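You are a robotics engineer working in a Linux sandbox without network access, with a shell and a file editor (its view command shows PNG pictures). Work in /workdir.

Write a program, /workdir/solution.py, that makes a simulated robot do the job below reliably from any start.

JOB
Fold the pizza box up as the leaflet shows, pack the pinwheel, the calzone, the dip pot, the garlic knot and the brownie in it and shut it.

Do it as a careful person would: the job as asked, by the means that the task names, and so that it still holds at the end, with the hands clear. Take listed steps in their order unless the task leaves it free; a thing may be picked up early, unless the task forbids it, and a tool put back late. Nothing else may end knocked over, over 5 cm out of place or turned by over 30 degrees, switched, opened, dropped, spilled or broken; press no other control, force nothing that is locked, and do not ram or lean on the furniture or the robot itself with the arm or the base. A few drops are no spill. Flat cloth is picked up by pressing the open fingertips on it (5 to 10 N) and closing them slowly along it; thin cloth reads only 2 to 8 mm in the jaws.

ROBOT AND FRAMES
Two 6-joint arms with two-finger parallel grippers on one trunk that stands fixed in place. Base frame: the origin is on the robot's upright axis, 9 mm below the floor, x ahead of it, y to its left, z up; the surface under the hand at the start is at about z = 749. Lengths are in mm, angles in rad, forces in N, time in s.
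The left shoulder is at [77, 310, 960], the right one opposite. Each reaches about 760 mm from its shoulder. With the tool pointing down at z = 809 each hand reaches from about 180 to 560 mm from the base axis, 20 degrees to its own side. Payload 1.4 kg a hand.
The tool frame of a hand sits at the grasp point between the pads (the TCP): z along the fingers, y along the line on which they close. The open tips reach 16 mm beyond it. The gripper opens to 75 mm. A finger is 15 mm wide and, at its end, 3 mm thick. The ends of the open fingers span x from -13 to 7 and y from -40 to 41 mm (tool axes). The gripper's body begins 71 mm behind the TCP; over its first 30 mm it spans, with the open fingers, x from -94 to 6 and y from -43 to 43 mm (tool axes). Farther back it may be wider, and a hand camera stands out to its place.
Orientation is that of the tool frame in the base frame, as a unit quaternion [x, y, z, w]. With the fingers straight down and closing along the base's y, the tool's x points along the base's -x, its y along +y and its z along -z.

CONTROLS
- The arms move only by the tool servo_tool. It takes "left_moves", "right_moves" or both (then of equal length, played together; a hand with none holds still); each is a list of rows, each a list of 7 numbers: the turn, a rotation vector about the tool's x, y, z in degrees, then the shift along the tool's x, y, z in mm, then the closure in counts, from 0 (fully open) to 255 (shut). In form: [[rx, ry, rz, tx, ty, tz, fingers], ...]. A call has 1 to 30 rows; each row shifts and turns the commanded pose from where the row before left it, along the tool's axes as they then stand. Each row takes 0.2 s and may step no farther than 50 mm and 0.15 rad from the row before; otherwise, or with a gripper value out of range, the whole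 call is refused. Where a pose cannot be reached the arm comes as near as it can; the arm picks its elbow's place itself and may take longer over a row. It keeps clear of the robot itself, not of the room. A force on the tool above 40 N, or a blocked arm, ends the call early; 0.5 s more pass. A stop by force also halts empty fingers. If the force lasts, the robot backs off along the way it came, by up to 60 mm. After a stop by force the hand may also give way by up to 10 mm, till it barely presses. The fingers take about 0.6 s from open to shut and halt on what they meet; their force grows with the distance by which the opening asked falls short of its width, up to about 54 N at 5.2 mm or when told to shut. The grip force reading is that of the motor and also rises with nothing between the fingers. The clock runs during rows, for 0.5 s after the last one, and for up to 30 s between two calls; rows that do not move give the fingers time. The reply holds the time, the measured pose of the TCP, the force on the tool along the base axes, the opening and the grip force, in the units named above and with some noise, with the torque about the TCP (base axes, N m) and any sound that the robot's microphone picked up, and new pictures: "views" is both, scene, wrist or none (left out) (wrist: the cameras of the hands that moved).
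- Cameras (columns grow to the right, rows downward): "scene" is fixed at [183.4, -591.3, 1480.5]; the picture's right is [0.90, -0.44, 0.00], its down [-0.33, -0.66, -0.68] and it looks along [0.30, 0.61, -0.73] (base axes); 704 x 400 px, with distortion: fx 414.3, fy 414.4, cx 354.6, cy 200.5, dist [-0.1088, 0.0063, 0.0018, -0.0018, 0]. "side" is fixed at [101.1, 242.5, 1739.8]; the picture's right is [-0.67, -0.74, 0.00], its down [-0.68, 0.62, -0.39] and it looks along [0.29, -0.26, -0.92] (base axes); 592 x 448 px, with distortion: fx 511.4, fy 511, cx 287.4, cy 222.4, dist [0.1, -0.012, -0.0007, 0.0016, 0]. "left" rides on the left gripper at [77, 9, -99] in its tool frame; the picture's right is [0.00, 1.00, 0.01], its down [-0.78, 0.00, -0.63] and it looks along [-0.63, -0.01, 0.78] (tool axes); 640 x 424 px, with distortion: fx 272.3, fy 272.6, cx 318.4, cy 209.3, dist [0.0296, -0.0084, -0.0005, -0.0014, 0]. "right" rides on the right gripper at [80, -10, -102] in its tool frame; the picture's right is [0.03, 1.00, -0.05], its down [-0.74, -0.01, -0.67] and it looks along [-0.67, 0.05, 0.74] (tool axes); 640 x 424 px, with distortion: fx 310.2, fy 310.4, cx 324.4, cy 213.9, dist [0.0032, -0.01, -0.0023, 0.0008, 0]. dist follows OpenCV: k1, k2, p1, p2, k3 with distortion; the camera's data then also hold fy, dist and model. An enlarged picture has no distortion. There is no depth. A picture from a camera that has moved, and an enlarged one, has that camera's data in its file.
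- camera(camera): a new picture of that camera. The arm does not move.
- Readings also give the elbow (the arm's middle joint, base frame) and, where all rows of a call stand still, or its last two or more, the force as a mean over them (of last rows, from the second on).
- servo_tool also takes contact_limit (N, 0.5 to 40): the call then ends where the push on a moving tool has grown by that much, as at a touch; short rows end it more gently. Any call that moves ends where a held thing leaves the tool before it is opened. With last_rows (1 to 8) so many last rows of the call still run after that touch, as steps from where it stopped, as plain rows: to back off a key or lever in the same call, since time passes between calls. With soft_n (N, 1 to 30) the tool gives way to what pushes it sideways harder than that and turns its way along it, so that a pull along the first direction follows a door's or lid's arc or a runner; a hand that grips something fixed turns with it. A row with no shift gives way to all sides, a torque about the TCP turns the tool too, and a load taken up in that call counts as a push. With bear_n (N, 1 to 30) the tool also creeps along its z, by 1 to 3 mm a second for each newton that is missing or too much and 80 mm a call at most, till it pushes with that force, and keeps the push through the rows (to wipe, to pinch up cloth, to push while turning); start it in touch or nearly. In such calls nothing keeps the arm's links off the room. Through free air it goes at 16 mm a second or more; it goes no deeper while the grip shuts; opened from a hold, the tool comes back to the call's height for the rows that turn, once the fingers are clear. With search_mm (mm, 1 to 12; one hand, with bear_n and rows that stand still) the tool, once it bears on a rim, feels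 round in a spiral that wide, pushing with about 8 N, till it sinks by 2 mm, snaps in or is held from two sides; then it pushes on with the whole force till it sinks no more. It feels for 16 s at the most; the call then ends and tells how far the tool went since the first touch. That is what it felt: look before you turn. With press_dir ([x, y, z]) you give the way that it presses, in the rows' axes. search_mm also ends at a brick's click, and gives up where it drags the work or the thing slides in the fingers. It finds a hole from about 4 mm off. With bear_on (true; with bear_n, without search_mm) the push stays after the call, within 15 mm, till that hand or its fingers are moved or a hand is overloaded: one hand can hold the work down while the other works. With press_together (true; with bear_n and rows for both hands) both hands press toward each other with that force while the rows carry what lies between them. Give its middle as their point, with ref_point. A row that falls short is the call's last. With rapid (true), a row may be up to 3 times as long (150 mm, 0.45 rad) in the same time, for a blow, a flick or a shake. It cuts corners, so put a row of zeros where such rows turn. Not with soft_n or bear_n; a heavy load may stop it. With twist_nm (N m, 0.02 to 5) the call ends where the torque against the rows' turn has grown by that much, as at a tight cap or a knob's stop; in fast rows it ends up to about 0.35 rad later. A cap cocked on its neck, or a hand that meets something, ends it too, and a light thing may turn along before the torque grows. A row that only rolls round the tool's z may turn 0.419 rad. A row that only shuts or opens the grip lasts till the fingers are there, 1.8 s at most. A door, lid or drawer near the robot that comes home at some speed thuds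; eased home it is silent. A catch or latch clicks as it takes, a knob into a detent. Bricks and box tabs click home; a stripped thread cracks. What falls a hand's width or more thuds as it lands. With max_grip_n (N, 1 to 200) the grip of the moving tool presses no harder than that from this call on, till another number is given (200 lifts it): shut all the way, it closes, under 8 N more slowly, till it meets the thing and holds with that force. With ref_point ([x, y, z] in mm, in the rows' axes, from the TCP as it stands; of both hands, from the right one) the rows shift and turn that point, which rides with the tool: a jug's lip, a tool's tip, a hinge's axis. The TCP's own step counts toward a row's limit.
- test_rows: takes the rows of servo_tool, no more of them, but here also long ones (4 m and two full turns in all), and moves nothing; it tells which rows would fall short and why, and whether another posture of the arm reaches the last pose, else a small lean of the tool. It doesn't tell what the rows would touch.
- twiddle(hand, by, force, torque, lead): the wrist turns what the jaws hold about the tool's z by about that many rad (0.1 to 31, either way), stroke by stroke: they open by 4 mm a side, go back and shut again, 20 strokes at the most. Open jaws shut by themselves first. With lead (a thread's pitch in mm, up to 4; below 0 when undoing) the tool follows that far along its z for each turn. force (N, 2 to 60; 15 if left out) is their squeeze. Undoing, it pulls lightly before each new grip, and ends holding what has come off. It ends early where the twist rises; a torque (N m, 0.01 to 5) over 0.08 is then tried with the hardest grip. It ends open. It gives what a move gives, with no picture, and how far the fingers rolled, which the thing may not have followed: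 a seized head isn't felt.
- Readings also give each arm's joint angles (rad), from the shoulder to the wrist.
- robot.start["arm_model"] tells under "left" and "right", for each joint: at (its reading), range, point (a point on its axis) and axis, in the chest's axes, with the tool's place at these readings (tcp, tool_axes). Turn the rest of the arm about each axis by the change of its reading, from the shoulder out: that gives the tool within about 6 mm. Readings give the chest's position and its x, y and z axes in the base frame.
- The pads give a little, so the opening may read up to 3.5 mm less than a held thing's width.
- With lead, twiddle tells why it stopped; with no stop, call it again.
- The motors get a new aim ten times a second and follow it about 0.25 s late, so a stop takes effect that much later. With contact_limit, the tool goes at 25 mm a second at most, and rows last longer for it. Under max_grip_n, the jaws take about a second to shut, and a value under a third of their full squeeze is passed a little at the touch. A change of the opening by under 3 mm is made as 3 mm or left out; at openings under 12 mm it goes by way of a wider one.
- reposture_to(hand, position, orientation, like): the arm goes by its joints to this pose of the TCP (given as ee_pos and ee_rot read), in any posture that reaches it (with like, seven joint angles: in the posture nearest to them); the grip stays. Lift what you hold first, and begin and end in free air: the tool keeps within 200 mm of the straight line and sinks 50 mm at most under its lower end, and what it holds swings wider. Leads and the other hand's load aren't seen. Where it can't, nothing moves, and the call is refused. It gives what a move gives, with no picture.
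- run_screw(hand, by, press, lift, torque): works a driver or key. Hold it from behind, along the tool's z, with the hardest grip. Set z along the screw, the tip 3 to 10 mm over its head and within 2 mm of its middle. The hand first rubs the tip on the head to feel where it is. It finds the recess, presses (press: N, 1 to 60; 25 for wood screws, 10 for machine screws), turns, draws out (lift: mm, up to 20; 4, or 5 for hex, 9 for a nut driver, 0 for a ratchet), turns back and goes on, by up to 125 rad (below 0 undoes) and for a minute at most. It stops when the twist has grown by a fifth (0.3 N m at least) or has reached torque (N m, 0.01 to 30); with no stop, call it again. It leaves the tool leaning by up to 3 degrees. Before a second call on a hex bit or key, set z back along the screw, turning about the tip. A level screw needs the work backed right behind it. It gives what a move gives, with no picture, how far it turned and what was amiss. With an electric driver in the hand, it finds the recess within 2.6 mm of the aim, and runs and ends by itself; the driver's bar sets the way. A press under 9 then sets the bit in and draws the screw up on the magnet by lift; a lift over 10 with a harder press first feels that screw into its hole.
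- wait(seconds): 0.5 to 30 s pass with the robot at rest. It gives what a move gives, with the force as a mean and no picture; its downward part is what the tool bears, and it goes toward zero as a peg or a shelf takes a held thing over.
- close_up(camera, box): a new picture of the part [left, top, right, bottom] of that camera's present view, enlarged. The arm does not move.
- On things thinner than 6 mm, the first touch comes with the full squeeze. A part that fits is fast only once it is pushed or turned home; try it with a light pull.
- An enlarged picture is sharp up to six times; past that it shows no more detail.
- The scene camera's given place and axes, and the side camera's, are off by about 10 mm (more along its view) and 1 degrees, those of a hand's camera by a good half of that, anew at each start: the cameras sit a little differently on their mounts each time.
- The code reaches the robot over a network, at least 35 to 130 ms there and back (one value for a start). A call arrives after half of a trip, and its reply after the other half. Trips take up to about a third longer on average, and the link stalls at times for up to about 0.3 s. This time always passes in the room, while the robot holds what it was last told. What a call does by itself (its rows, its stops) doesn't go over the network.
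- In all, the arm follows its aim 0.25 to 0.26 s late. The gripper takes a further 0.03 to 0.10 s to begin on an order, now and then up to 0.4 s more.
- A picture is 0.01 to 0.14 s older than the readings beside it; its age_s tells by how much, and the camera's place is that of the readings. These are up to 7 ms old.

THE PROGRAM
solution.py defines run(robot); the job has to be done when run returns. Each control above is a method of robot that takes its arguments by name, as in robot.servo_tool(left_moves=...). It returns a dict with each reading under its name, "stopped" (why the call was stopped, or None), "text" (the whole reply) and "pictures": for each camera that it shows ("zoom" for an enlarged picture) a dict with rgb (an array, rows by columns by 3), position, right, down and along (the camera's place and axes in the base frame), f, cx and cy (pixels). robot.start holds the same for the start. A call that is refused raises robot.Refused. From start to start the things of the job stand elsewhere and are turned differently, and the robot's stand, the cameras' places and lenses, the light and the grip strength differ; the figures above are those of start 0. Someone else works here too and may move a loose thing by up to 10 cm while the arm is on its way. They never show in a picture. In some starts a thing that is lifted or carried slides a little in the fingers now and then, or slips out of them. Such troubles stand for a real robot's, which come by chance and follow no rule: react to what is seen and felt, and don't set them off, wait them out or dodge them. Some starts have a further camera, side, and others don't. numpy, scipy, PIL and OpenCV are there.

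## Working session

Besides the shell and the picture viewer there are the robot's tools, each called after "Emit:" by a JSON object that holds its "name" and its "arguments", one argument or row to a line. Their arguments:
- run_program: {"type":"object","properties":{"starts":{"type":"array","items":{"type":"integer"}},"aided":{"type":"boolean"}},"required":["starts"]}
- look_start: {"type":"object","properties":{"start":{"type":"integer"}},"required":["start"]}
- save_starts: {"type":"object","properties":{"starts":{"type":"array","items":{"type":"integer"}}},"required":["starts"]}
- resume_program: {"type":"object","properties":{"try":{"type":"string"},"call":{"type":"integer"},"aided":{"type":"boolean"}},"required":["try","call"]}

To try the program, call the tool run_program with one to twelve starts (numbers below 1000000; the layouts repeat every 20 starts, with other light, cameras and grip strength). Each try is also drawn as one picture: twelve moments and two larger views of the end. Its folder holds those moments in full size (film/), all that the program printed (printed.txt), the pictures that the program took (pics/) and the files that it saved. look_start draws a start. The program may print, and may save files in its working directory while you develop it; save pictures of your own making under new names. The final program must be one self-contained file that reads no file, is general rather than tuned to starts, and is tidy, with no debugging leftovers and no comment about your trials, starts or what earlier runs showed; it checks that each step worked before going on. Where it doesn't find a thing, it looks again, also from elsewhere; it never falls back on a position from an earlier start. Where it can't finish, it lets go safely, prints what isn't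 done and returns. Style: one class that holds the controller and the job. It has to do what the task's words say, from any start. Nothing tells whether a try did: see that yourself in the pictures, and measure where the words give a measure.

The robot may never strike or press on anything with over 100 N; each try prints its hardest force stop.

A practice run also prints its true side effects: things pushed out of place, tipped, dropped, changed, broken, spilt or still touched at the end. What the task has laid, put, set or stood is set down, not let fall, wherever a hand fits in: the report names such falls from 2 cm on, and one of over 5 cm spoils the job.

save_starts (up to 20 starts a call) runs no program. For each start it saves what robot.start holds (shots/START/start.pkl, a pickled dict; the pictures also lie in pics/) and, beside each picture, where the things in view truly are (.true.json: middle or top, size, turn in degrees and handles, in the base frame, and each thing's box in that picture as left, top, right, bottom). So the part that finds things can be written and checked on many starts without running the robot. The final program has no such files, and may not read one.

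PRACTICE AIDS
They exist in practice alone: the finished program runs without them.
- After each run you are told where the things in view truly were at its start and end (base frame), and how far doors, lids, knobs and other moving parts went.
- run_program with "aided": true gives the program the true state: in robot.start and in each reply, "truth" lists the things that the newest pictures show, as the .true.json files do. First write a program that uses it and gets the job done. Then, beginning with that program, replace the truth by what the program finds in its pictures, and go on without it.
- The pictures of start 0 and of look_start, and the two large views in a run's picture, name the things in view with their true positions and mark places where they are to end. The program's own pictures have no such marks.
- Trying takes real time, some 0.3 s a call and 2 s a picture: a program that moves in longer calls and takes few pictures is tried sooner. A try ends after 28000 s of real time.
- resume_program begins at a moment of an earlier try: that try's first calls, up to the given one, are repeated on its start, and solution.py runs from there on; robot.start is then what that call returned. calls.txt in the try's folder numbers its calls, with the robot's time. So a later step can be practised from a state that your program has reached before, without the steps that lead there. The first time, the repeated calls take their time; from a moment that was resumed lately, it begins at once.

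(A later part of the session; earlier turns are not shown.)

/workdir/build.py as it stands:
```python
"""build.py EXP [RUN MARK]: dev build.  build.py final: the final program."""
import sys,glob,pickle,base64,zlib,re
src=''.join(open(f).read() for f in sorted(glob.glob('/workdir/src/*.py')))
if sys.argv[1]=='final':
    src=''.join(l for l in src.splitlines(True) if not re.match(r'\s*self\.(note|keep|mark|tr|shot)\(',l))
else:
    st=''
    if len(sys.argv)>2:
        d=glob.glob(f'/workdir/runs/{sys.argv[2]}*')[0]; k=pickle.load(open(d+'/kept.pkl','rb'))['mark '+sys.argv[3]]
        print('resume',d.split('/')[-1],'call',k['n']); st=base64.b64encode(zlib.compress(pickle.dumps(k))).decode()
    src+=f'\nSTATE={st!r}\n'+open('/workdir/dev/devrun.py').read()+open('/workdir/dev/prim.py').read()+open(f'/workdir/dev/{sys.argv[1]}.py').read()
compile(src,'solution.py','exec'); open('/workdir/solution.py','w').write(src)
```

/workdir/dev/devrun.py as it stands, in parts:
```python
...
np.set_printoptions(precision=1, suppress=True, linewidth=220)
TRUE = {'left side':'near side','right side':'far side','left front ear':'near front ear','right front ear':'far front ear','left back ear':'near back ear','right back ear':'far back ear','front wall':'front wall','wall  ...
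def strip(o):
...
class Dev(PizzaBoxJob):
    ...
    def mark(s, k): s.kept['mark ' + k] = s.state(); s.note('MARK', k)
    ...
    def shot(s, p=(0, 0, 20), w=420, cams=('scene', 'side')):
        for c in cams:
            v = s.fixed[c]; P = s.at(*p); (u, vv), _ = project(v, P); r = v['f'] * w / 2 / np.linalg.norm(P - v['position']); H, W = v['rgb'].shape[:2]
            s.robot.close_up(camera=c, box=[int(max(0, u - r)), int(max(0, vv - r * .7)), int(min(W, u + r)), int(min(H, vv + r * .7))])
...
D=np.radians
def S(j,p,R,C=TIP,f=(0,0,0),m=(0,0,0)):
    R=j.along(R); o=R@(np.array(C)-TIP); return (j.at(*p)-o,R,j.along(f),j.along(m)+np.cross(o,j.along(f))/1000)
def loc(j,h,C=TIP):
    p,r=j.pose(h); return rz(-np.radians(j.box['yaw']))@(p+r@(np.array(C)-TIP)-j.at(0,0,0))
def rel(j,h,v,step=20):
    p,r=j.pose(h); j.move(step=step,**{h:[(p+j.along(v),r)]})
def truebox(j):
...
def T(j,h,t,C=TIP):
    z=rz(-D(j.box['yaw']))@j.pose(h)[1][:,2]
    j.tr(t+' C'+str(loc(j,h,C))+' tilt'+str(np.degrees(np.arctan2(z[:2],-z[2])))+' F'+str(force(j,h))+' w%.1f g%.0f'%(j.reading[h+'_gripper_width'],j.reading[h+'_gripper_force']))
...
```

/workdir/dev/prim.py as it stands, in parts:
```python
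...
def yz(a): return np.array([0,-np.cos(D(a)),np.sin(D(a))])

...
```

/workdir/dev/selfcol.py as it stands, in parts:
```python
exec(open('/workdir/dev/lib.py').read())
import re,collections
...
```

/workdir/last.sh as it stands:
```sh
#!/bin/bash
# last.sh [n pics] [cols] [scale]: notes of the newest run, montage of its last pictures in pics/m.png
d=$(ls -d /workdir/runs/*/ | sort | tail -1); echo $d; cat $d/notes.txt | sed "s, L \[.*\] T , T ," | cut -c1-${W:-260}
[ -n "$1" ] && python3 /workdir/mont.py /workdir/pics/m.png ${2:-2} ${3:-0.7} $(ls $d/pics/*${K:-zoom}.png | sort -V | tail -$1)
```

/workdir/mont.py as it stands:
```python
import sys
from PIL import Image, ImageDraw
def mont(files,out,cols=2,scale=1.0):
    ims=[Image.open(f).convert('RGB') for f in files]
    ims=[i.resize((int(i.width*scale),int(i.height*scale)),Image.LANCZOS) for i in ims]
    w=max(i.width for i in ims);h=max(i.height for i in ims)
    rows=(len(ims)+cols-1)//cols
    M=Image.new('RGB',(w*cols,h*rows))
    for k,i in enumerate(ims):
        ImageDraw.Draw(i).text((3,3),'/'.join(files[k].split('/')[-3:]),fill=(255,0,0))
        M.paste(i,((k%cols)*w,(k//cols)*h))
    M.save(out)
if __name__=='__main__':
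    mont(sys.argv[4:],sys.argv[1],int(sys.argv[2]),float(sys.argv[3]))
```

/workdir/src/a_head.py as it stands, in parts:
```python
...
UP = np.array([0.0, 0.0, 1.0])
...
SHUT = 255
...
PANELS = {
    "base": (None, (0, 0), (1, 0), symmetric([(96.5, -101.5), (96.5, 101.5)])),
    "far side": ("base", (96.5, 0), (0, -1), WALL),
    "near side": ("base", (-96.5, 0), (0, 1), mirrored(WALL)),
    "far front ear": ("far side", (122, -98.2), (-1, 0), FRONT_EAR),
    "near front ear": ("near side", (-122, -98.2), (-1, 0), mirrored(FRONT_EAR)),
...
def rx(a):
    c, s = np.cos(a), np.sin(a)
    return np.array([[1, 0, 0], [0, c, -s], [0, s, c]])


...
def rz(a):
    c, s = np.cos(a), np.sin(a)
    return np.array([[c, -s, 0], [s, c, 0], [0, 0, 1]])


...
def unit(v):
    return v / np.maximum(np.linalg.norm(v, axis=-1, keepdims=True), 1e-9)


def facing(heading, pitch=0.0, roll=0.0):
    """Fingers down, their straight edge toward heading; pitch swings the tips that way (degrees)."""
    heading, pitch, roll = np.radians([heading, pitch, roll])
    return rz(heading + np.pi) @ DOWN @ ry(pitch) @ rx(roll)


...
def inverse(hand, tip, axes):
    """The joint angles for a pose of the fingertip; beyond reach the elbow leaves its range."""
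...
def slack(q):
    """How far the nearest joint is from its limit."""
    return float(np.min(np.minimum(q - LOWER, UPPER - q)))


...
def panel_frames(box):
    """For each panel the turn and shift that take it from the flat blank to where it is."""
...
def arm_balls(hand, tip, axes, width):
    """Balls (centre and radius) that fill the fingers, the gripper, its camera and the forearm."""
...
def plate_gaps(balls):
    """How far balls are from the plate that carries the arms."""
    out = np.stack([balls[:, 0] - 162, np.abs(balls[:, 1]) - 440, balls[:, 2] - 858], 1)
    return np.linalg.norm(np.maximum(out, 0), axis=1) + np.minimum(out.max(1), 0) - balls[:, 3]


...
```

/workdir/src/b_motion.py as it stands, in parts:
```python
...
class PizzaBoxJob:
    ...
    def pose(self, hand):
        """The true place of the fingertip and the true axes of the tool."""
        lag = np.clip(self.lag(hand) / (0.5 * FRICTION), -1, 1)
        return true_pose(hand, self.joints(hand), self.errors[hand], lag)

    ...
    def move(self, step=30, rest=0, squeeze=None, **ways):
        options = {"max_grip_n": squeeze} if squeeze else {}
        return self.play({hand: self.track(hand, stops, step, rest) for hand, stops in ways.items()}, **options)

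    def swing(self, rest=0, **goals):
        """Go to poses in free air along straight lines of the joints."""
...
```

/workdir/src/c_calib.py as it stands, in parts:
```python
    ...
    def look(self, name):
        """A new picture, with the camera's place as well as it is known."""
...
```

Emit:
{"name": "resume_program", "arguments": {
  "try": "027_start7",
  "call": 371,
  "aided": true
}}

```text
start 7: the program ran to its end; ended at 519 s after 22 calls; force stops 0; side effects: pizza box left side is still touched; picture: runs/028_start7/film.png
truly, at the start (base frame, mm): pizza box middle [386.0, -83.0, 740.0], turned 7.0 degrees; pinwheel middle [600.0, 184.0, 751.0], turned -176.0 degrees; pizza box inside top [386.0, -82.0, 741.0], turned 7.0 degrees; calzone middle [612.0, 118.0, 755.0], turned 172.0 degrees; dip pot middle [587.0, -102.0, 753.0], turned -140.0 degrees; garlic knot middle [599.0, -34.0, 755.0], turned -100.0 degrees; brownie middle [594.0, 47.0, 754.0], turned 64.0 degrees; pizza box left side middle [265.0, -99.0, 740.0], turned to 0.0 degrees (shut 90.0, open 0.0); pizza box left front ear middle [281.0, -225.0, 740.0], turned to -0.0 degrees (shut 90.0, open 0.0); pizza box lid middle [355.0, 164.0, 740.0], turned to 0.0 degrees (shut 90.0, open 0.0); pizza box left lid wing middle [243.0, 153.0, 740.0], turned to 0.0 degrees (shut 90.0, open 0.0); pizza box front wall middle [402.0, -210.0, 740.0], turned to -0.0 degrees (shut 90.0, open 0.0); pizza box back wall middle [370.0, 43.0, 740.0], turned to -0.0 degrees (shut 90.0, open 0.0); pizza box wall top middle [406.0, -238.0, 740.0], turned to -0.0 degrees (shut 90.0, open 0.0); pizza box left back ear middle [249.0, 27.0, 740.0], turned to 0.0 degrees (shut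 90.0, open 0.0); pizza box inner wall middle [409.0, -267.0, 740.0], turned to 0.0 degrees (shut 90.0, open 0.0)
truly, at the end (base frame, mm): pizza box middle [383.0, -75.0, 740.0], turned 7.0 degrees; pinwheel middle [600.0, 184.0, 751.0], turned -176.0 degrees; pizza box inside top [383.0, -73.0, 741.0], turned 7.0 degrees; calzone middle [612.0, 118.0, 755.0], turned 172.0 degrees; dip pot middle [587.0, -102.0, 753.0], turned -140.0 degrees; garlic knot middle [599.0, -34.0, 755.0], turned -100.0 degrees; brownie middle [594.0, 47.0, 754.0], turned 64.0 degrees; pizza box left side middle [288.0, -87.0, 765.0], turned to 90.0 degrees (shut 90.0, open 0.0); pizza box inner wall middle [397.0, -183.0, 798.0], turned to 43.6 degrees (shut 90.0, open 0.0); pizza box left back ear middle [303.0, 16.0, 765.0], turned to 86.7 degrees (shut 90.0, open 0.0); pizza box wall top middle [400.0, -206.0, 783.0], turned to 56.7 degrees (shut 90.0, open 0.0); pizza box front wall middle [398.0, -191.0, 760.0], turned to 51.8 degrees (shut 90.0, open 0.0); pizza box left front ear middle [329.0, -182.0, 765.0], turned to 87.3 degrees (shut 90.0, open 0.0); pizza box back wall middle [367.0, 51.0, 740.0], turned to 0.0 degrees (shut 90.0, open 0.0); pizza box right front ear middle [514.0, -182.0, 763.0], turned to -35.0 degrees (shut 90.0, open 0.0); pizza box right side middle [482.0, -62.0, 765.0], turned to 83.4 degrees (shut 90.0, open 0.0)
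truly, parts that move: pizza box left side turns from 90 (shut) to 0 (open) degrees: 0 at the start, 0 to 90.1 on the way, 90 at the end; pizza box left front ear turns from 90 (shut) to 0 (open) degrees: -0 at the start, -0 to 90.7 on the way, 87.3 at the end; pizza box lid turns from 90 (shut) to 0 (open) degrees: 0 at the start, 0 to 0 on the way, 0 at the end; pizza box left lid wing turns from 90 (shut) to 0 (open) degrees: 0 at the start, 0 to 0 on the way, 0 at the end; pizza box front wall turns from 90 (shut) to 0 (open) degrees: -0 at the start, -0 to 90.6 on the way, 51.8 at the end; pizza box back wall turns from 90 (shut) to 0 (open) degrees: -0 at the start, -0.1 to -0 on the way, 0 at the end; pizza box wall top turns from 90 (shut) to 0 (open) degrees: -0 at the start, -0 to 99.1 on the way, 56.7 at the end; pizza box left back ear turns from 90 (shut) to 0 (open) degrees: 0 at the start, -10.5 to 154.5 on the way, 86.7 at the end
```

```bash
cd /workdir && ./last.sh 2 2 0.9
```

```text
/workdir/runs/028_start7/
[373 504s] roll 225 C[ -3.9 -67.3  33.6] tilt[-0.8 10.8] F[  0.   -0.7 -10.4] w75.0 g0 hh71 T 383 -73 740 yaw 8   ns=90.0 fs=84.7 nfe=90.1 ffe=-64.6 nbe=86.7 front=90.5 wt=98.9 iw=26.3
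[375 505s] roll 240 C[ -3.3 -71.3  30.2] tilt[-0.4  6.1] F[ 0.8 -3.6 -6.9] w75.0 g0 hh71 T 383 -73 740 yaw 8   ns=90.0 fs=84.7 nfe=90.0 ffe=-64.7 nbe=86.7 front=90.5 wt=99.0 iw=34.6
[377 506s] roll 255 C[ -3.3 -74.7  27.7] tilt[-0.7  2.3] F[-0.2 -5.3 -5.1] w75.0 g0 hh71 T 383 -73 740 yaw 8   ns=90.1 fs=84.7 nfe=89.8 ffe=-64.7 nbe=86.7 front=90.4 wt=98.8 iw=42.0
[377 506s] MARK down
[379 508s] w 60 C[  2.7 -95.   22.1] tilt[-0.1  1.3] F[ 0.8 -0.2 -6. ] w60.0 g0 hh50 T 383 -75 740 yaw 7   ns=90.1 fs=84.4 nfe=89.5 ffe=-58.5 nbe=86.7 front=88.1 wt=95.9 iw=38.8
[381 509s] w 45 C[  2.5 -91.3  17.9] tilt[0.5 1.6] F[-0.  -1.1 -3.7] w45.0 g1 hh45 T 383 -75 740 yaw 7   ns=90.1 fs=84.4 nfe=89.5 ffe=-58.5 nbe=86.7 front=88.3 wt=96.9 iw=44.6
[383 510s] w 30 C[  1.7 -92.2  18.5] tilt[0.5 1.3] F[-1.3 -1.9 -2.5] w28.8 g4 hh46 T 383 -75 740 yaw 7   ns=90.1 fs=84.2 nfe=89.5 ffe=-58.8 nbe=86.7 front=88.6 wt=97.4 iw=53.4
[385 511s] w 20 C[  2.3 -94.8  18.4] tilt[0.4 0.7] F[-0.7 -1.2 -0.3] w21.9 g19 hh47 T 383 -75 740 yaw 7   ns=90.1 fs=84.0 nfe=89.5 ffe=-60.0 nbe=86.7 front=88.8 wt=96.1 iw=63.7
[387 513s] w 13 C[  1.8 -95.7  18.2] tilt[0.2 1.3] F[-1.3 -1.1 -2.3] w18.3 g47 hh49 T 383 -75 740 yaw 7   ns=90.1 fs=84.0 nfe=89.6 ffe=-59.9 nbe=86.7 front=89.0 wt=84.9 iw=79.8
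[389 516s] shut C[  2.1 -96.2  18.4] tilt[0.3 1.3] F[-1.6 -0.7 -4.4] w18.3 g20 hh49 T 383 -75 740 yaw 7   ns=90.1 fs=84.0 nfe=89.5 ffe=-59.8 nbe=86.7 front=88.7 wt=84.4 iw=80.8
[391 518s] off C[  2.4 -95.1 101. ] tilt[1.2 0.2] F[-0.3 -1.1  7.8] w45.3 g0 hh35 T 383 -75 740 yaw 7   ns=90.0 fs=83.4 nfe=87.3 ffe=-35.0 nbe=86.7 front=51.8 wt=56.7 iw=43.6
[393 518s] MARK lock
```

```bash
cd /workdir && cat > dev/x3.py <<'EOF'
def experiment(j):
    h='right'; R=facing(180)
    for w in (50,30,22):
        j.grip[h]=int(255*(1-w/75)); j.move(step=8,rest=1,right=[S(j,(0,-98,12),R)]); T(j,h,'w %d'%w)
    j.grip[h]=SHUT; j.move(step=8,rest=8,squeeze=12,right=[S(j,(0,-96,12),R)]); T(j,h,'shut')
    j.shot((50,-90,5),120); j.look('right')
    for a in (5,10,15,20,10,0):
        j.move(step=8,rest=1,right=[S(j,(0,-97-a*.3,12),rx(D(a))@R)]); T(j,h,'lean %d'%a)
    j.move(step=8,rest=4,squeeze=200,right=[S(j,(0,-98,12),R)]); T(j,h,'hard')
    j.grip[h]=100; j.move(step=12,squeeze=200,right=[S(j,(0,-98,12),R)]*3+[S(j,(0,-98,100),R)]); T(j,h,'off')
    j.shot((0,-100,30),300); j.mark('lock')
EOF
python3 build.py x3 028 down
```

```text
resume 028_start7 call 377
```

Emit:
{"name": "resume_program", "arguments": {
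  "try": "028_start7",
  "call": 377,
  "aided": true
}}

```text
start 7: the program ran to its end; ended at 529 s after 29 calls; force stops 0; side effects: pizza box left side is still touched; picture: runs/029_start7/film.png
truly, at the start (base frame, mm): pizza box middle [386.0, -83.0, 740.0], turned 7.0 degrees; pinwheel middle [600.0, 184.0, 751.0], turned -176.0 degrees; pizza box inside top [386.0, -82.0, 741.0], turned 7.0 degrees; calzone middle [612.0, 118.0, 755.0], turned 172.0 degrees; dip pot middle [587.0, -102.0, 753.0], turned -140.0 degrees; garlic knot middle [599.0, -34.0, 755.0], turned -100.0 degrees; brownie middle [594.0, 47.0, 754.0], turned 64.0 degrees; pizza box left side middle [265.0, -99.0, 740.0], turned to 0.0 degrees (shut 90.0, open 0.0); pizza box left front ear middle [281.0, -225.0, 740.0], turned to -0.0 degrees (shut 90.0, open 0.0); pizza box lid middle [355.0, 164.0, 740.0], turned to 0.0 degrees (shut 90.0, open 0.0); pizza box left lid wing middle [243.0, 153.0, 740.0], turned to 0.0 degrees (shut 90.0, open 0.0); pizza box front wall middle [402.0, -210.0, 740.0], turned to -0.0 degrees (shut 90.0, open 0.0); pizza box back wall middle [370.0, 43.0, 740.0], turned to -0.0 degrees (shut 90.0, open 0.0); pizza box wall top middle [406.0, -238.0, 740.0], turned to -0.0 degrees (shut 90.0, open 0.0); pizza box left back ear middle [249.0, 27.0, 740.0], turned to 0.0 degrees (shut 90.0, open 0.0); pizza box inner wall middle [409.0, -267.0, 740.0], turned to 0.0 degrees (shut 90.0, open 0.0)
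truly, at the end (base frame, mm): pizza box middle [396.0, -92.0, 740.0], turned 7.0 degrees; pinwheel middle [600.0, 184.0, 751.0], turned -176.0 degrees; pizza box inside top [396.0, -91.0, 741.0], turned 7.0 degrees; calzone middle [612.0, 118.0, 755.0], turned 172.0 degrees; dip pot middle [587.0, -102.0, 753.0], turned -140.0 degrees; garlic knot middle [599.0, -34.0, 755.0], turned -100.0 degrees; brownie middle [594.0, 47.0, 754.0], turned 64.0 degrees; pizza box left side middle [299.0, -104.0, 765.0], turned to 87.4 degrees (shut 90.0, open 0.0); pizza box inner wall middle [409.0, -200.0, 797.0], turned to 45.1 degrees (shut 90.0, open 0.0); pizza box left back ear middle [315.0, -1.0, 766.0], turned to 86.8 degrees (shut 90.0, open 0.0); pizza box wall top middle [412.0, -223.0, 783.0], turned to 56.8 degrees (shut 90.0, open 0.0); pizza box front wall middle [410.0, -209.0, 760.0], turned to 51.8 degrees (shut 90.0, open 0.0); pizza box left front ear middle [340.0, -199.0, 766.0], turned to 87.3 degrees (shut 90.0, open 0.0); pizza box back wall middle [381.0, 34.0, 740.0], turned to 0.0 degrees (shut 90.0, open 0.0); pizza box right front ear middle [526.0, -200.0, 762.0], turned to -34.8 degrees (shut 90.0, open 0.0); pizza box right side middle [495.0, -80.0, 765.0], turned to 81.9 degrees (shut 90.0, open 0.0)
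truly, parts that move: pizza box left side turns from 90 (shut) to 0 (open) degrees: 0 at the start, 0 to 90.1 on the way, 87.4 at the end; pizza box left front ear turns from 90 (shut) to 0 (open) degrees: -0 at the start, -0 to 87.3 on the way, 87.3 at the end; pizza box lid turns from 90 (shut) to 0 (open) degrees: 0 at the start, 0 to 0 on the way, 0 at the end; pizza box left lid wing turns from 90 (shut) to 0 (open) degrees: 0 at the start, 0 to 0 on the way, 0 at the end; pizza box front wall turns from 90 (shut) to 0 (open) degrees: -0 at the start, -0 to 90.5 on the way, 51.8 at the end; pizza box back wall turns from 90 (shut) to 0 (open) degrees: -0 at the start, -0 to 0.1 on the way, 0 at the end; pizza box wall top turns from 90 (shut) to 0 (open) degrees: -0 at the start, -0 to 99 on the way, 56.8 at the end; pizza box left back ear turns from 90 (shut) to 0 (open) degrees: 0 at the start, 0 to 86.8 on the way, 86.8 at the end
```

```bash
cd /workdir && K="[mt]" ./last.sh 5 3 0.7
```

```text
/workdir/runs/029_start7/
[379 508s] w 50 C[  2.8 -92.5  15.3] tilt[0.  1.8] F[ 0.7 -0.6 -5.4] w50.1 g0 hh46 T 383 -76 740 yaw 7   ns=90.1 fs=84.5 ffe=-58.9 nbe=86.7 fbe=85.4 front=88.3 wt=96.2 iw=44.9
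[381 509s] w 30 C[  2.9 -92.9  13.4] tilt[0.3 1.1] F[ 0.  -0.7 -5.6] w28.2 g1 hh44 T 383 -76 740 yaw 7   ns=90.1 fs=84.3 ffe=-58.9 nbe=86.7 fbe=85.4 front=88.7 wt=97.7 iw=56.8
[383 511s] w 22 C[  1.7 -94.3  12.1] tilt[0.4 0.6] F[-1.3 -1.4 -2.3] w23.7 g15 hh45 T 383 -76 740 yaw 7   ns=90.1 fs=84.4 ffe=-58.8 nbe=86.7 fbe=85.4 front=88.8 wt=95.1 iw=65.2
[385 513s] shut C[  2.5 -94.7  12.4] tilt[0.5 0.6] F[-1.2 -0.6 -2.2] w23.4 g14 hh45 T 383 -76 740 yaw 7   ns=90.1 fs=84.4 ffe=-58.8 nbe=86.7 fbe=85.4 front=88.8 wt=94.5 iw=65.9
[390 515s] lean 5 C[  3.1 -95.   13.5] tilt[0.6 4.9] F[ 0.5 -0.3  0.9] w22.8 g10 hh55 T 383 -76 740 yaw 7   ns=90.1 fs=84.0 ffe=-58.8 nbe=86.7 fbe=85.4 front=88.8 wt=93.8 iw=66.8
[392 516s] lean 10 C[  2.9 -95.5  13.2] tilt[ 0.6 10.5] F[ 0.2 -0.4 -0.4] w22.5 g9 hh67 T 383 -76 740 yaw 7   ns=90.1 fs=84.0 ffe=-58.8 nbe=86.7 fbe=85.4 front=88.8 wt=93.7 iw=67.0
[394 518s] lean 15 C[  3.  -95.5  13. ] tilt[ 0.8 15.8] F[-0.3 -0.4 -2.7] w22.5 g9 hh78 T 383 -76 740 yaw 7   ns=90.1 fs=84.0 ffe=-58.9 nbe=86.7 fbe=85.4 front=88.8 wt=93.5 iw=67.3
[396 519s] lean 20 C[  2.  -96.3  13.9] tilt[ 0.7 20.4] F[-1.5 -1.7  1. ] w22.5 g10 hh89 T 383 -76 740 yaw 7   ns=90.1 fs=83.8 ffe=-59.0 nbe=86.7 fbe=85.4 front=88.8 wt=93.4 iw=67.4
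[398 521s] lean 10 C[  2.4 -95.3  16.3] tilt[ 0.2 11.2] F[-0.2 -1.   0.2] w21.3 g8 hh69 T 383 -76 740 yaw 7   ns=90.1 fs=83.6 ffe=-59.0 nbe=86.7 fbe=85.4 front=88.8 wt=93.4 iw=67.5
[400 523s] lean 0 C[  3.1 -96.   17.9] tilt[0.3 1.2] F[-0.7 -0.2 -4.6] w21.3 g8 hh48 T 383 -76 740 yaw 7   ns=90.1 fs=83.5 ffe=-58.9 nbe=86.7 fbe=85.4 front=88.8 wt=93.4 iw=67.5
[402 524s] hard C[  2.9 -96.4  17.7] tilt[0.1 1.2] F[ -0.4   0.2 -12.1] w19.8 g42 hh49 T 383 -76 740 yaw 7   ns=90.1 fs=83.5 ffe=-58.8 nbe=86.7 fbe=85.4 front=89.1 wt=89.1 iw=73.4
[404 529s] off C[   9.7 -105.1  106.9] tilt[ 2.9 -1.5] F[-1.2  0.8  5. ] w45.3 g0 hh37 T 396 -92 740 yaw 7   ns=87.4 fs=81.9 ffe=-34.9 nbe=86.8 fbe=85.4 front=51.8 wt=56.8 iw=45.1
[406 529s] MARK lock
```

View /workdir/pics/m.png

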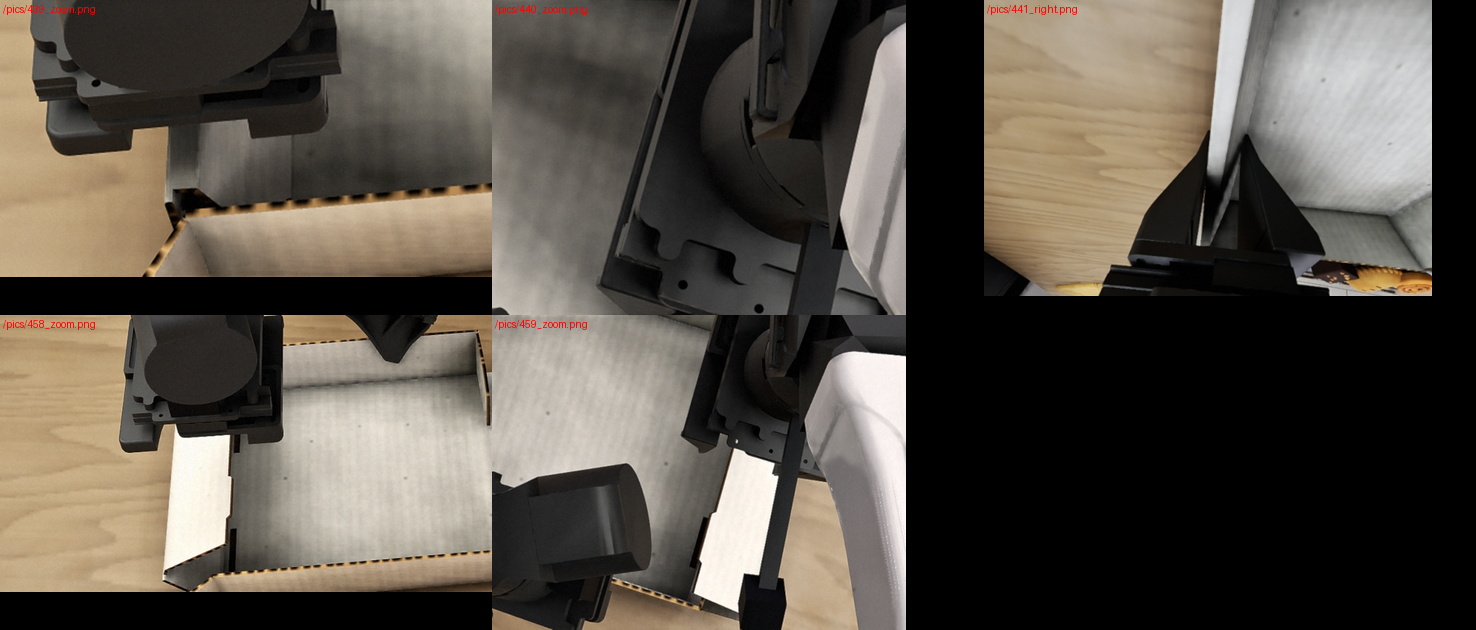

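```bash
cd /workdir && cat > dev/x3.py <<'EOF'
def experiment(j):
    h='right'; R=facing(180)
    for w in (50,30):
        j.grip[h]=int(255*(1-w/75)); j.move(step=8,rest=1,right=[S(j,(0,-95,12),R)]); T(j,h,'w %d'%w)
    j.grip[h]=SHUT
    for a in (0,5,10,15,20,25):
        j.move(step=8,rest=1,right=[S(j,(0,-96,12),rx(D(a))@R)]); T(j,h,'lean %d'%a)
    j.grip[h]=100; j.move(step=12,squeeze=200,right=[S(j,(0,-98,12),R)]*3); T(j,h,'open')
    j.mark('lock')
EOF
python3 build.py x3 028 down
```

```text
resume 028_start7 call 377
```

Emit:
{"name": "resume_program", "arguments": {
  "try": "028_start7",
  "call": 377,
  "aided": true
}}

```text
start 7: the program ran to its end; ended at 521 s after 18 calls; force stops 0; side effects: pizza box front is still touched; pizza box inner is still touched; pizza box left side is still touched; picture: runs/030_start7/film.png
truly, at the start (base frame, mm): pizza box middle [386.0, -83.0, 740.0], turned 7.0 degrees; pinwheel middle [600.0, 184.0, 751.0], turned -176.0 degrees; pizza box inside top [386.0, -82.0, 741.0], turned 7.0 degrees; calzone middle [612.0, 118.0, 755.0], turned 172.0 degrees; dip pot middle [587.0, -102.0, 753.0], turned -140.0 degrees; garlic knot middle [599.0, -34.0, 755.0], turned -100.0 degrees; brownie middle [594.0, 47.0, 754.0], turned 64.0 degrees; pizza box left side middle [265.0, -99.0, 740.0], turned to 0.0 degrees (shut 90.0, open 0.0); pizza box left front ear middle [281.0, -225.0, 740.0], turned to -0.0 degrees (shut 90.0, open 0.0); pizza box lid middle [355.0, 164.0, 740.0], turned to 0.0 degrees (shut 90.0, open 0.0); pizza box left lid wing middle [243.0, 153.0, 740.0], turned to 0.0 degrees (shut 90.0, open 0.0); pizza box front wall middle [402.0, -210.0, 740.0], turned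 to -0.0 degrees (shut 90.0, open 0.0); pizza box back wall middle [370.0, 43.0, 740.0], turned to -0.0 degrees (shut 90.0, open 0.0); pizza box wall top middle [406.0, -238.0, 740.0], turned to -0.0 degrees (shut 90.0, open 0.0); pizza box left back ear middle [249.0, 27.0, 740.0], turned to 0.0 degrees (shut 90.0, open 0.0); pizza box inner wall middle [409.0, -267.0, 740.0], turned to 0.0 degrees (shut 90.0, open 0.0)
truly, at the end (base frame, mm): pizza box middle [385.0, -82.0, 752.0], turned 6.0 degrees; pinwheel middle [600.0, 184.0, 751.0], turned -176.0 degrees; pizza box inside top [385.0, -80.0, 753.0], turned 6.0 degrees; calzone middle [612.0, 118.0, 755.0], turned 172.0 degrees; dip pot middle [587.0, -102.0, 753.0], turned -140.0 degrees; garlic knot middle [599.0, -34.0, 755.0], turned -100.0 degrees; brownie middle [594.0, 47.0, 754.0], turned 64.0 degrees; pizza box inner wall middle [394.0, -167.0, 782.0], turned to 77.9 degrees (shut 90.0, open 0.0); pizza box front wall middle [397.0, -188.0, 766.0], turned to 84.1 degrees (shut 90.0, open 0.0); pizza box wall top middle [397.0, -190.0, 794.0], turned to 58.1 degrees (shut 90.0, open 0.0); pizza box left side middle [289.0, -95.0, 776.0], turned to 90.0 degrees (shut 90.0, open 0.0); pizza box left back ear middle [306.0, 6.0, 786.0], turned to 86.7 degrees (shut 90.0, open 0.0); pizza box right front ear middle [519.0, -186.0, 765.0], turned to -51.6 degrees (shut 90.0, open 0.0); pizza box right side middle [483.0, -73.0, 779.0], turned to 85.0 degrees (shut 90.0, open 0.0); pizza box back wall middle [371.0, 44.0, 764.0], turned to -2.5 degrees (shut 90.0, open 0.0); pizza box right back ear middle [444.0, 22.0, 791.0], turned to 85.4 degrees (shut 90.0, open 0.0)
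truly, parts that move: pizza box left side turns from 90 (shut) to 0 (open) degrees: 0 at the start, 0 to 90.3 on the way, 90 at the end; pizza box left front ear turns from 90 (shut) to 0 (open) degrees: -0 at the start, -0 to -0 on the way, -0 at the end; pizza box lid turns from 90 (shut) to 0 (open) degrees: 0 at the start, 0 to 0 on the way, 0 at the end; pizza box left lid wing turns from 90 (shut) to 0 (open) degrees: 0 at the start, 0 to 0 on the way, 0 at the end; pizza box front wall turns from 90 (shut) to 0 (open) degrees: -0 at the start, -0 to 90.4 on the way, 84.1 at the end; pizza box back wall turns from 90 (shut) to 0 (open) degrees: -0 at the start, -2.5 to 0.1 on the way, -2.5 at the end; pizza box wall top turns from 90 (shut) to 0 (open) degrees: -0 at the start, -0 to 98.8 on the way, 58.1 at the end; pizza box left back ear turns from 90 (shut) to 0 (open) degrees: 0 at the start, 0 to 86.7 on the way, 86.7 at the end
```

```bash
cd /workdir && ./last.sh
```

```text
/workdir/runs/030_start7/
[379 508s] w 50 C[  3.9 -86.9  14. ] tilt[0.5 1.9] F[ 0.6 -0.9 -4.1] w50.1 g0 hh41 T 383 -76 740 yaw 7   ns=90.1 fs=84.5 ffe=-59.2 nbe=86.7 fbe=85.4 front=87.8 wt=92.3 iw=42.0
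[381 508s] !! stopped in row 3 (right hand): the held thing left the tool; the commanded pose is now the measured one [stopped in row 3 (right hand): the held thing left the tool; the commanded pose is now the measured one]
[381 510s] w 30 C[  4.7 -93.3  12.7] tilt[0.8 0.1] F[-0.2  0.1 -1.8] w28.5 g2 hh40 T 384 -76 740 yaw 7   ns=90.1 fs=83.2 ffe=-58.1 nbe=86.7 fbe=85.4 front=88.7 wt=95.6 iw=60.1
[383 511s] lean 0 C[   3.4 -101.4   13.7] tilt[0.2 0.7] F[-1.4  0.6 -1.9] w8.4 g45 hh50 T 383 -76 740 yaw 7   ns=90.3 fs=82.9 ffe=-61.2 nbe=86.7 fbe=85.4 front=89.9 wt=71.2 iw=109.0
[385 512s] lean 5 C[   2.4 -102.5   14.3] tilt[0.6 2.1] F[0.5 1.8 0.3] w8.7 g46 hh53 T 382 -78 741 yaw 7 tilt 1  ns=90.3 fs=81.6 ffe=-59.2 nbe=86.7 fbe=85.4 front=89.9 wt=70.1 iw=110.0
[387 514s] lean 10 C[   2.  -103.6   13.4] tilt[0.3 4.7] F[ 0.4  2.4 -3.7] w9.3 g50 hh59 T 383 -79 740 yaw 6   ns=90.3 fs=83.3 ffe=-61.8 nbe=86.7 fbe=85.4 front=89.9 wt=67.3 iw=112.6 bw=-0.4
[389 516s] lean 15 C[   1.8 -107.    13.4] tilt[0.2 8.2] F[1.1 2.6 1. ] w10.5 g50 hh66 T 384 -82 744 yaw 5 tilt 2  ns=90.1 fs=85.6 ffe=-67.0 nbe=86.7 fbe=85.4 front=89.9 wt=65.0 iw=113.7 bw=-2.4
[391 517s] lean 20 C[   1.7 -107.3   13.4] tilt[ 0.1 13.3] F[1.3 2.6 1.4] w12.3 g50 hh77 T 385 -83 747 yaw 5 tilt 4  ns=89.8 fs=86.4 ffe=-67.5 nbe=86.7 fbe=85.4 front=89.8 wt=60.8 iw=115.0 bw=-2.4
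[393 519s] lean 25 C[   1.6 -107.9   13.9] tilt[ 0.3 18.1] F[1.5 2.2 3.3] w14.4 g50 hh86 T 385 -84 750 yaw 5 tilt 6  ns=89.6 fs=86.9 ffe=-68.9 nbe=86.7 fbe=85.4 front=89.8 wt=54.8 iw=117.8 bw=-2.4
[395 521s] open C[  4.3 -97.6  14.9] tilt[0.5 1. ] F[-1.  -0.3 -3. ] w45.6 g1 hh39 T 385 -82 752 yaw 6 tilt 6  ns=90.0 fs=85.2 ffe=-51.8 nbe=86.7 fbe=85.4 front=84.1 wt=58.1 iw=77.9 bw=-2.5
[395 521s] MARK lock
```

```bash
cd /workdir && cat > dev/x3.py <<'EOF'
def experiment(j):
    h='right'; R=facing(180)
    j.move(step=8,rest=1,right=[S(j,(0,-108,14),R)]); T(j,h,'low')
    j.grip[h]=SHUT
    for a in (0,0,-5,-10,-15,0):
        j.move(step=8,rest=1,right=[S(j,(0,-98,12),rx(D(a))@R)]); T(j,h,'lean %d'%a)
    j.grip[h]=100; j.move(step=12,squeeze=200,right=[S(j,(0,-98,12),R)]*3); T(j,h,'open')
    j.mark('lock')
EOF
python3 build.py x3 028 down
```

```text
resume 028_start7 call 377
```

Emit:
{"name": "resume_program", "arguments": {
  "try": "028_start7",
  "call": 377,
  "aided": true
}}

```text
start 7: the program ran to its end; ended at 518 s after 16 calls; force stops 0; side effects: pizza box left side is still touched; picture: runs/031_start7/film.png
truly, at the start (base frame, mm): pizza box middle [386.0, -83.0, 740.0], turned 7.0 degrees; pinwheel middle [600.0, 184.0, 751.0], turned -176.0 degrees; pizza box inside top [386.0, -82.0, 741.0], turned 7.0 degrees; calzone middle [612.0, 118.0, 755.0], turned 172.0 degrees; dip pot middle [587.0, -102.0, 753.0], turned -140.0 degrees; garlic knot middle [599.0, -34.0, 755.0], turned -100.0 degrees; brownie middle [594.0, 47.0, 754.0], turned 64.0 degrees; pizza box left side middle [265.0, -99.0, 740.0], turned to 0.0 degrees (shut 90.0, open 0.0); pizza box left front ear middle [281.0, -225.0, 740.0],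 turned to -0.0 degrees (shut 90.0, open 0.0); pizza box lid middle [355.0, 164.0, 740.0], turned to 0.0 degrees (shut 90.0, open 0.0); pizza box left lid wing middle [243.0, 153.0, 740.0], turned to 0.0 degrees (shut 90.0, open 0.0); pizza box front wall middle [402.0, -210.0, 740.0], turned to -0.0 degrees (shut 90.0, open 0.0); pizza box back wall middle [370.0, 43.0, 740.0], turned to -0.0 degrees (shut 90.0, open 0.0); pizza box wall top middle [406.0, -238.0, 740.0], turned to -0.0 degrees (shut 90.0, open 0.0); pizza box left back ear middle [249.0, 27.0, 740.0], turned to 0.0 degrees (shut 90.0, open 0.0); pizza box inner wall middle [409.0, -267.0, 740.0], turned to 0.0 degrees (shut 90.0, open 0.0)
truly, at the end (base frame, mm): pizza box middle [384.0, -70.0, 740.0], turned 9.0 degrees; pinwheel middle [601.0, 184.0, 751.0], turned -176.0 degrees; pizza box inside top [384.0, -69.0, 742.0], turned 9.0 degrees; calzone middle [613.0, 118.0, 755.0], turned 173.0 degrees; dip pot middle [589.0, -102.0, 753.0], turned -140.0 degrees; garlic knot middle [601.0, -34.0, 755.0], turned -99.0 degrees; brownie middle [595.0, 47.0, 754.0], turned 64.0 degrees; pizza box front wall middle [399.0, -171.0, 766.0], turned to 89.6 degrees (shut 90.0, open 0.0); pizza box inner wall middle [398.0, -164.0, 768.0], turned to 101.4 degrees (shut 90.0, open 0.0); pizza box wall top middle [399.0, -168.0, 792.0], turned to 77.6 degrees (shut 90.0, open 0.0); pizza box left side middle [289.0, -85.0, 765.0], turned to 90.3 degrees (shut 90.0, open 0.0); pizza box left back ear middle [302.0, 18.0, 765.0], turned to 86.7 degrees (shut 90.0, open 0.0); pizza box right front ear middle [524.0, -165.0, 763.0], turned to -57.0 degrees (shut 90.0, open 0.0); pizza box back wall middle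 [365.0, 55.0, 740.0], turned to 0.1 degrees (shut 90.0, open 0.0); pizza box right side middle [483.0, -55.0, 767.0], turned to 82.1 degrees (shut 90.0, open 0.0); pizza box right back ear middle [440.0, 40.0, 770.0], turned to 85.4 degrees (shut 90.0, open 0.0)
truly, parts that move: pizza box left side turns from 90 (shut) to 0 (open) degrees: 0 at the start, 0 to 90.4 on the way, 90.3 at the end; pizza box left front ear turns from 90 (shut) to 0 (open) degrees: -0 at the start, -0 to -0 on the way, -0 at the end; pizza box lid turns from 90 (shut) to 0 (open) degrees: 0 at the start, 0 to 0 on the way, 0 at the end; pizza box left lid wing turns from 90 (shut) to 0 (open) degrees: 0 at the start, 0 to 0 on the way, 0 at the end; pizza box front wall turns from 90 (shut) to 0 (open) degrees: -0 at the start, -0 to 90.6 on the way, 89.6 at the end; pizza box back wall turns from 90 (shut) to 0 (open) degrees: -0 at the start, -0 to 0.3 on the way, 0.1 at the end; pizza box wall top turns from 90 (shut) to 0 (open) degrees: -0 at the start, -0 to 98.8 on the way, 77.6 at the end; pizza box left back ear turns from 90 (shut) to 0 (open) degrees: 0 at the start, 0 to 86.7 on the way, 86.7 at the end
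```

```bash
cd /workdir && ./last.sh
```

```text
/workdir/runs/031_start7/
[379 508s] low C[  2.6 -98.1  18. ] tilt[-0.1  1.8] F[ 0.9 -1.  -6. ] w75.0 g0 hh55 T 383 -73 740 yaw 8   ns=90.1 fs=84.7 ffe=-64.7 nbe=86.7 fbe=85.4 front=89.6 wt=97.1 iw=39.0
[381 509s] lean 0 C[  4.3 -91.5  16.5] tilt[0.7 1.8] F[ -0.6  -0.4 -10.9] w20.7 g50 hh48 T 383 -73 740 yaw 8   ns=90.0 fs=84.7 ffe=-63.8 nbe=86.7 fbe=85.4 front=88.8 wt=93.0 iw=68.2
[383 510s] lean 0 C[  3.7 -91.6  16.7] tilt[0.5 2. ] F[-1.8 -1.1 -9. ] w18.6 g50 hh49 T 383 -73 740 yaw 8   ns=90.0 fs=84.7 ffe=-63.4 nbe=86.7 fbe=85.4 front=88.7 wt=86.2 iw=78.1
[385 512s] lean -5 C[  4.7 -97.2  18.3] tilt[ 0.  -2.7] F[-0.8 -0.4 -5.1] w8.7 g50 hh43 T 383 -72 740 yaw 8   ns=90.0 fs=84.4 ffe=-65.8 nbe=86.7 fbe=85.4 front=90.5 wt=69.7 iw=110.4
[387 513s] lean -10 C[  6.2 -96.2  18.7] tilt[-0.  -5.6] F[-0.8 -0.6 -3.8] w9.9 g50 hh37 T 384 -71 740 yaw 8   ns=90.1 fs=83.9 ffe=-62.5 nbe=86.7 fbe=85.4 front=90.6 wt=74.1 iw=106.1
[389 513s] !! None [heard: click, click]
[389 514s] lean -15 C[  9.4 -95.3  19.1] tilt[ 0.2 -9.6] F[-0.8 -0.4 -1.3] w12.3 g50 hh30 T 385 -69 740 yaw 9   ns=90.2 fs=82.1 ffe=-57.8 nbe=86.7 fbe=85.4 front=90.6 wt=81.2 iw=99.3 bw=0.3
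[391 516s] lean 0 C[  7.8 -95.9  18.6] tilt[ 1.9 -0. ] F[-0.1  0.5 -2. ] w8.7 g50 hh50 T 384 -70 741 yaw 9 tilt 1  ns=90.4 fs=82.1 ffe=-59.7 nbe=86.7 fbe=85.4 front=89.7 wt=77.7 iw=102.7 bw=0.2
[393 518s] open C[ -5.1 -95.9   8.9] tilt[-0.6 -0. ] F[-1.4 -0.1 -2.2] w45.6 g0 hh48 T 384 -70 740 yaw 9   ns=90.3 fs=82.1 ffe=-57.0 nbe=86.7 fbe=85.4 front=89.6 wt=77.6 iw=101.4
[393 518s] MARK lock
```

```bash
cd /workdir
cat > dev/s1.py <<'EOF'
exec(open('/workdir/dev/lib.py').read())
D=np.radians
def box(x,y,yaw,**k): return {**dict.fromkeys(PANELS,0.),'x':x,'y':y,'z':742,'yaw':yaw,**{a.replace('_',' '):v for a,v in k.items()}}
def grip(b,d):
    z=-unit(np.array([*b,0.])); x=np.array([*d,0.]); x=unit(x-z*(x@z)); return np.stack([x,np.cross(z,x),z],1)
def on(B,n,p,R): r,t=panel_frames(B)[n]; return r@p+t,r@R
def wing(h,x,y,yaw,sx,e,l,t,first):
    n='far wing' if sx>0 else 'near wing'; R=grip((sx*np.sin(D(t)),np.cos(D(t))),(-sx,0)); m=9
    for w in np.linspace(first,157,6):
        p,r=on({**box(x,y,yaw,back_wall=e,lid=l),n:w},n,(sx*120,305,1.5),R); m=min(m,slack(inverse(h,p,r)),plate_gaps(arm_balls(h,p,r,3)).min()/100)
    return m
def flap(h,x,y,yaw,e0,e1,t,top=100):
    R=grip((-np.sin(D(t)),np.cos(D(t))),(-1,0)); m=9
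    for w,e in zip(np.linspace(0,top,5),np.linspace(e0,e1,5)):
        p,r=on(box(x,y,yaw,back_wall=e,flap=w),'flap',(0,362,1.5),R); m=min(m,slack(inverse(h,p,r)),plate_gaps(arm_balls(h,p,r,3)).min()/100)
    return m
for x in (310,350,390):
  for yaw in (-15,0,15):
    print(x,yaw,end=': ')
    for y in (-250,-175,-100,-25,50):
        print('%d[n%3d/%3d f%3d fl%3d/%3d]'%(y,*np.degrees([wing('left',x,y,yaw,-1,50,0,22,0),wing('left',x,y,yaw,-1,50,0,22,30),wing('left',x,y,yaw,1,50,0,22,0),max(flap('left',x,y,yaw,50,50,t) for t in (0,20,40)),max(flap('left',x,y,yaw,50,30,t) for t in (0,20,40))])),end=' ')
    print()
EOF
python3 dev/s1.py
```

```text
310 -15: -250[n -7/  6 f-17 fl -2/ 35] -175[n-20/  7 f-23 fl 20/ 37] -100[n-48/ -1 f-28 fl 20/ 42] -25[n-32/-34 f-33 fl 23/ 29] 50[n-52/-50 f-51 fl 26/ 21] 
310 0: -250[n 23/ 30 f-10 fl-46/ 16] -175[n 11/ 30 f-16 fl-16/ 20] -100[n  5/ 20 f-13 fl  0/ 26] -25[n-59/ 15 f-20 fl 19/ 39] 50[n-54/-59 f-36 fl 20/ 25] 
310 15: -250[n 21/ 27 f 24 fl-57/ -8] -175[n 21/ 27 f 23 fl-36/  4] -100[n 18/ 27 f 18 fl-20/ 15] -25[n 12/ 23 f  8 fl -8/ 21] 50[n-28/  5 f-18 fl  4/ 24] 
350 -15: -250[n-13/ -7 f-18 fl  5/ 36] -175[n-27/ -1 f-23 fl 20/ 39] -100[n-52/ -8 f-27 fl 22/ 44] -25[n-35/-35 f-34 fl 26/ 35] 50[n-60/-58 f-49 fl 32/ 29] 
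350 0: -250[n 16/ 25 f-10 fl-42/ 21] -175[n 10/ 24 f-17 fl-13/ 27] -100[n -1/ 18 f-23 fl  7/ 27] -25[n-49/  9 f-29 fl 20/ 42] 50[n-37/-40 f-34 fl 21/ 28] 
350 15: -250[n 21/ 28 f 15 fl-55/ -6] -175[n 21/ 28 f 15 fl-38/  8] -100[n 13/ 28 f 12 fl-19/ 17] -25[n  8/ 20 f  2 fl -5/ 23] 50[n-14/ 12 f-16 fl 12/ 33] 
390 -15: -250[n-19/-18 f-19 fl 10/ 37] -175[n-32/-16 f-23 fl 21/ 41] -100[n-54/-13 f-27 fl 23/ 46] -25[n-40/-35 f-35 fl 29/ 42] 50[n-57/-60 f-49 fl 36/ 36] 
390 0: -250[n  9/ 18 f-10 fl-36/ 25] -175[n  2/ 17 f-17 fl-10/ 34] -100[n-12/ 13 f-23 fl 15/ 35] -25[n-47/  1 f-28 fl 20/ 42] 50[n-31/-33 f-33 fl 23/ 29] 
390 15: -250[n 26/ 33 f-10 fl-53/ -5] -175[n 24/ 36 f  4 fl-42/ 11] -100[n 11/ 30 f  2 fl-18/ 20] -25[n  5/ 20 f -6 fl -1/ 25] 50[n-51/ 15 f-23 fl 20/ 39] 
```

```bash
cd /workdir && cat >> dev/prim.py <<'EOF'
def gripaxes(b,d):
    z=-unit(np.array([*b,0.])); x=np.array([*d,0.]); x=unit(x-z*(x@z)); return np.stack([x,np.cross(z,x),z],1)
def on(B,n,p,R): r,t=panel_frames(B)[n]; return r@p+t,r@R
def carry(j,h,x,y,yaw,dz=4):
    p,R=loc(j,h),rz(-D(j.box['yaw']))@j.pose(h)[1]; a=S(j,p+dz*UP,R); j.box.update(x=x,y=y,yaw=yaw)
    j.move(step=12,rest=1,**{h:[a,S(j,p+dz*UP,R),S(j,p,R),S(j,p,R,f=-8*UP)]}); truebox(j); T(j,h,'carried'); return p,R
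def twist(j,h,n,p,R,top,first=0,dwell=20,back=88,e1=None):
    truebox(j); e0=j.box['back wall']; e1=e1 or e0
    def P(w,out=0,m=0):
        B={**j.box,n:w,'back wall':e0+(e1-e0)*w/top}; q,r=on(B,n,p,R); return q-r[:,2]*out,r,np.zeros(3),m*panel_frames(B)[n][0]@[*PANELS[n][2],0]
    j.grip[h]=0; j.swing(**{h:P(first,80)[:2]}); j.move(step=15,rest=1,**{h:[P(first)]}); T(j,h,'in')
    j.grip[h]=SHUT; j.move(rest=3,**{h:[P(first)]}); T(j,h,'shut')
    j.move(step=12,rest=dwell,**{h:[P(a,0,.15*min(1,a/20)) for a in np.linspace(first,top,26)]}); T(j,h,'to %d'%top); j.shot((0,180,120),500)
    j.move(step=12,**{h:[P(a) for a in np.linspace(top,back,10)]})
    j.grip[h]=100; j.move(step=15,**{h:[P(back),P(back),P(back,80)]}); T(j,h,'off')
EOF
cat > dev/x3.py <<'EOF'
def experiment(j):
    j.grip['left']=60; rel(j,'left',(0,0,1)); rel(j,'left',(0,0,80)); truebox(j)
    R=facing(180); j.move(step=8,rest=1,right=[S(j,(0,-98,22),R)]); j.grip['right']=SHUT; j.move(rest=3,right=[S(j,(0,-98,22),R)]); T(j,'right','grip')
    p,R=carry(j,'right',330,-130,12); j.mark('carried')
    h='left'; RL=rx(D(-35))@facing(180); C=(1.5,37.5,15); j.grip[h]=0
    j.swing(left=S(j,(50,410,80),RL,C)[:2]); j.move(step=12,rest=1,left=[S(j,(50,410,2),RL,C)],right=[S(j,p,rx(D(7))@R,f=-5*UP,m=(.1,0,0))]); T(j,h,'tilt',C)
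    j.move(step=10,rest=1,left=[S(j,(50,372,2),RL,C)]); T(j,h,'under',C); j.shot((0,180,40),600)
    H=np.array([50,101.5,1.5]); L=286-18
    j.move(step=15,left=[S(j,H+L*yz(180-10),RL,C)],right=[S(j,p,R,f=-10*UP)]); T(j,h,'arc',C)
    for aa in ((20,30,40,50),(60,70,80,90,97)):
        j.move(step=25,left=[S(j,H+L*yz(180-a),RL,C) for a in aa],right=[S(j,p,R,f=-10*UP,m=(-.12,0,0))]); T(j,h,'arc %d'%aa[-1],C)
    j.move(step=25,rest=15,left=[S(j,H+L*yz(180-97),RL,C)]); j.shot((0,100,120),600)
    j.move(step=25,left=[S(j,H+L*yz(180-a),RL,C) for a in (85,70,55,40)]+[S(j,H+330*yz(140),RL,C),S(j,H+360*yz(125),RL,C)],right=[S(j,p,R,f=-10*UP)]); T(j,h,'off',C); j.mark('raised')
    for sx,n in ((-1,'near wing'),(1,'far wing')):
        twist(j,h,n,(sx*120,305,1.5),gripaxes((sx*np.sin(D(22)),np.cos(D(22))),(-sx,0)),157); j.mark(n)
    twist(j,h,'flap',(0,362,1.5),gripaxes((-.3,1),(-1,0)),100,back=58,e1=30); j.mark('flap')
EOF
python3 build.py x3 031 lock
```

```text
resume 031_start7 call 393
```

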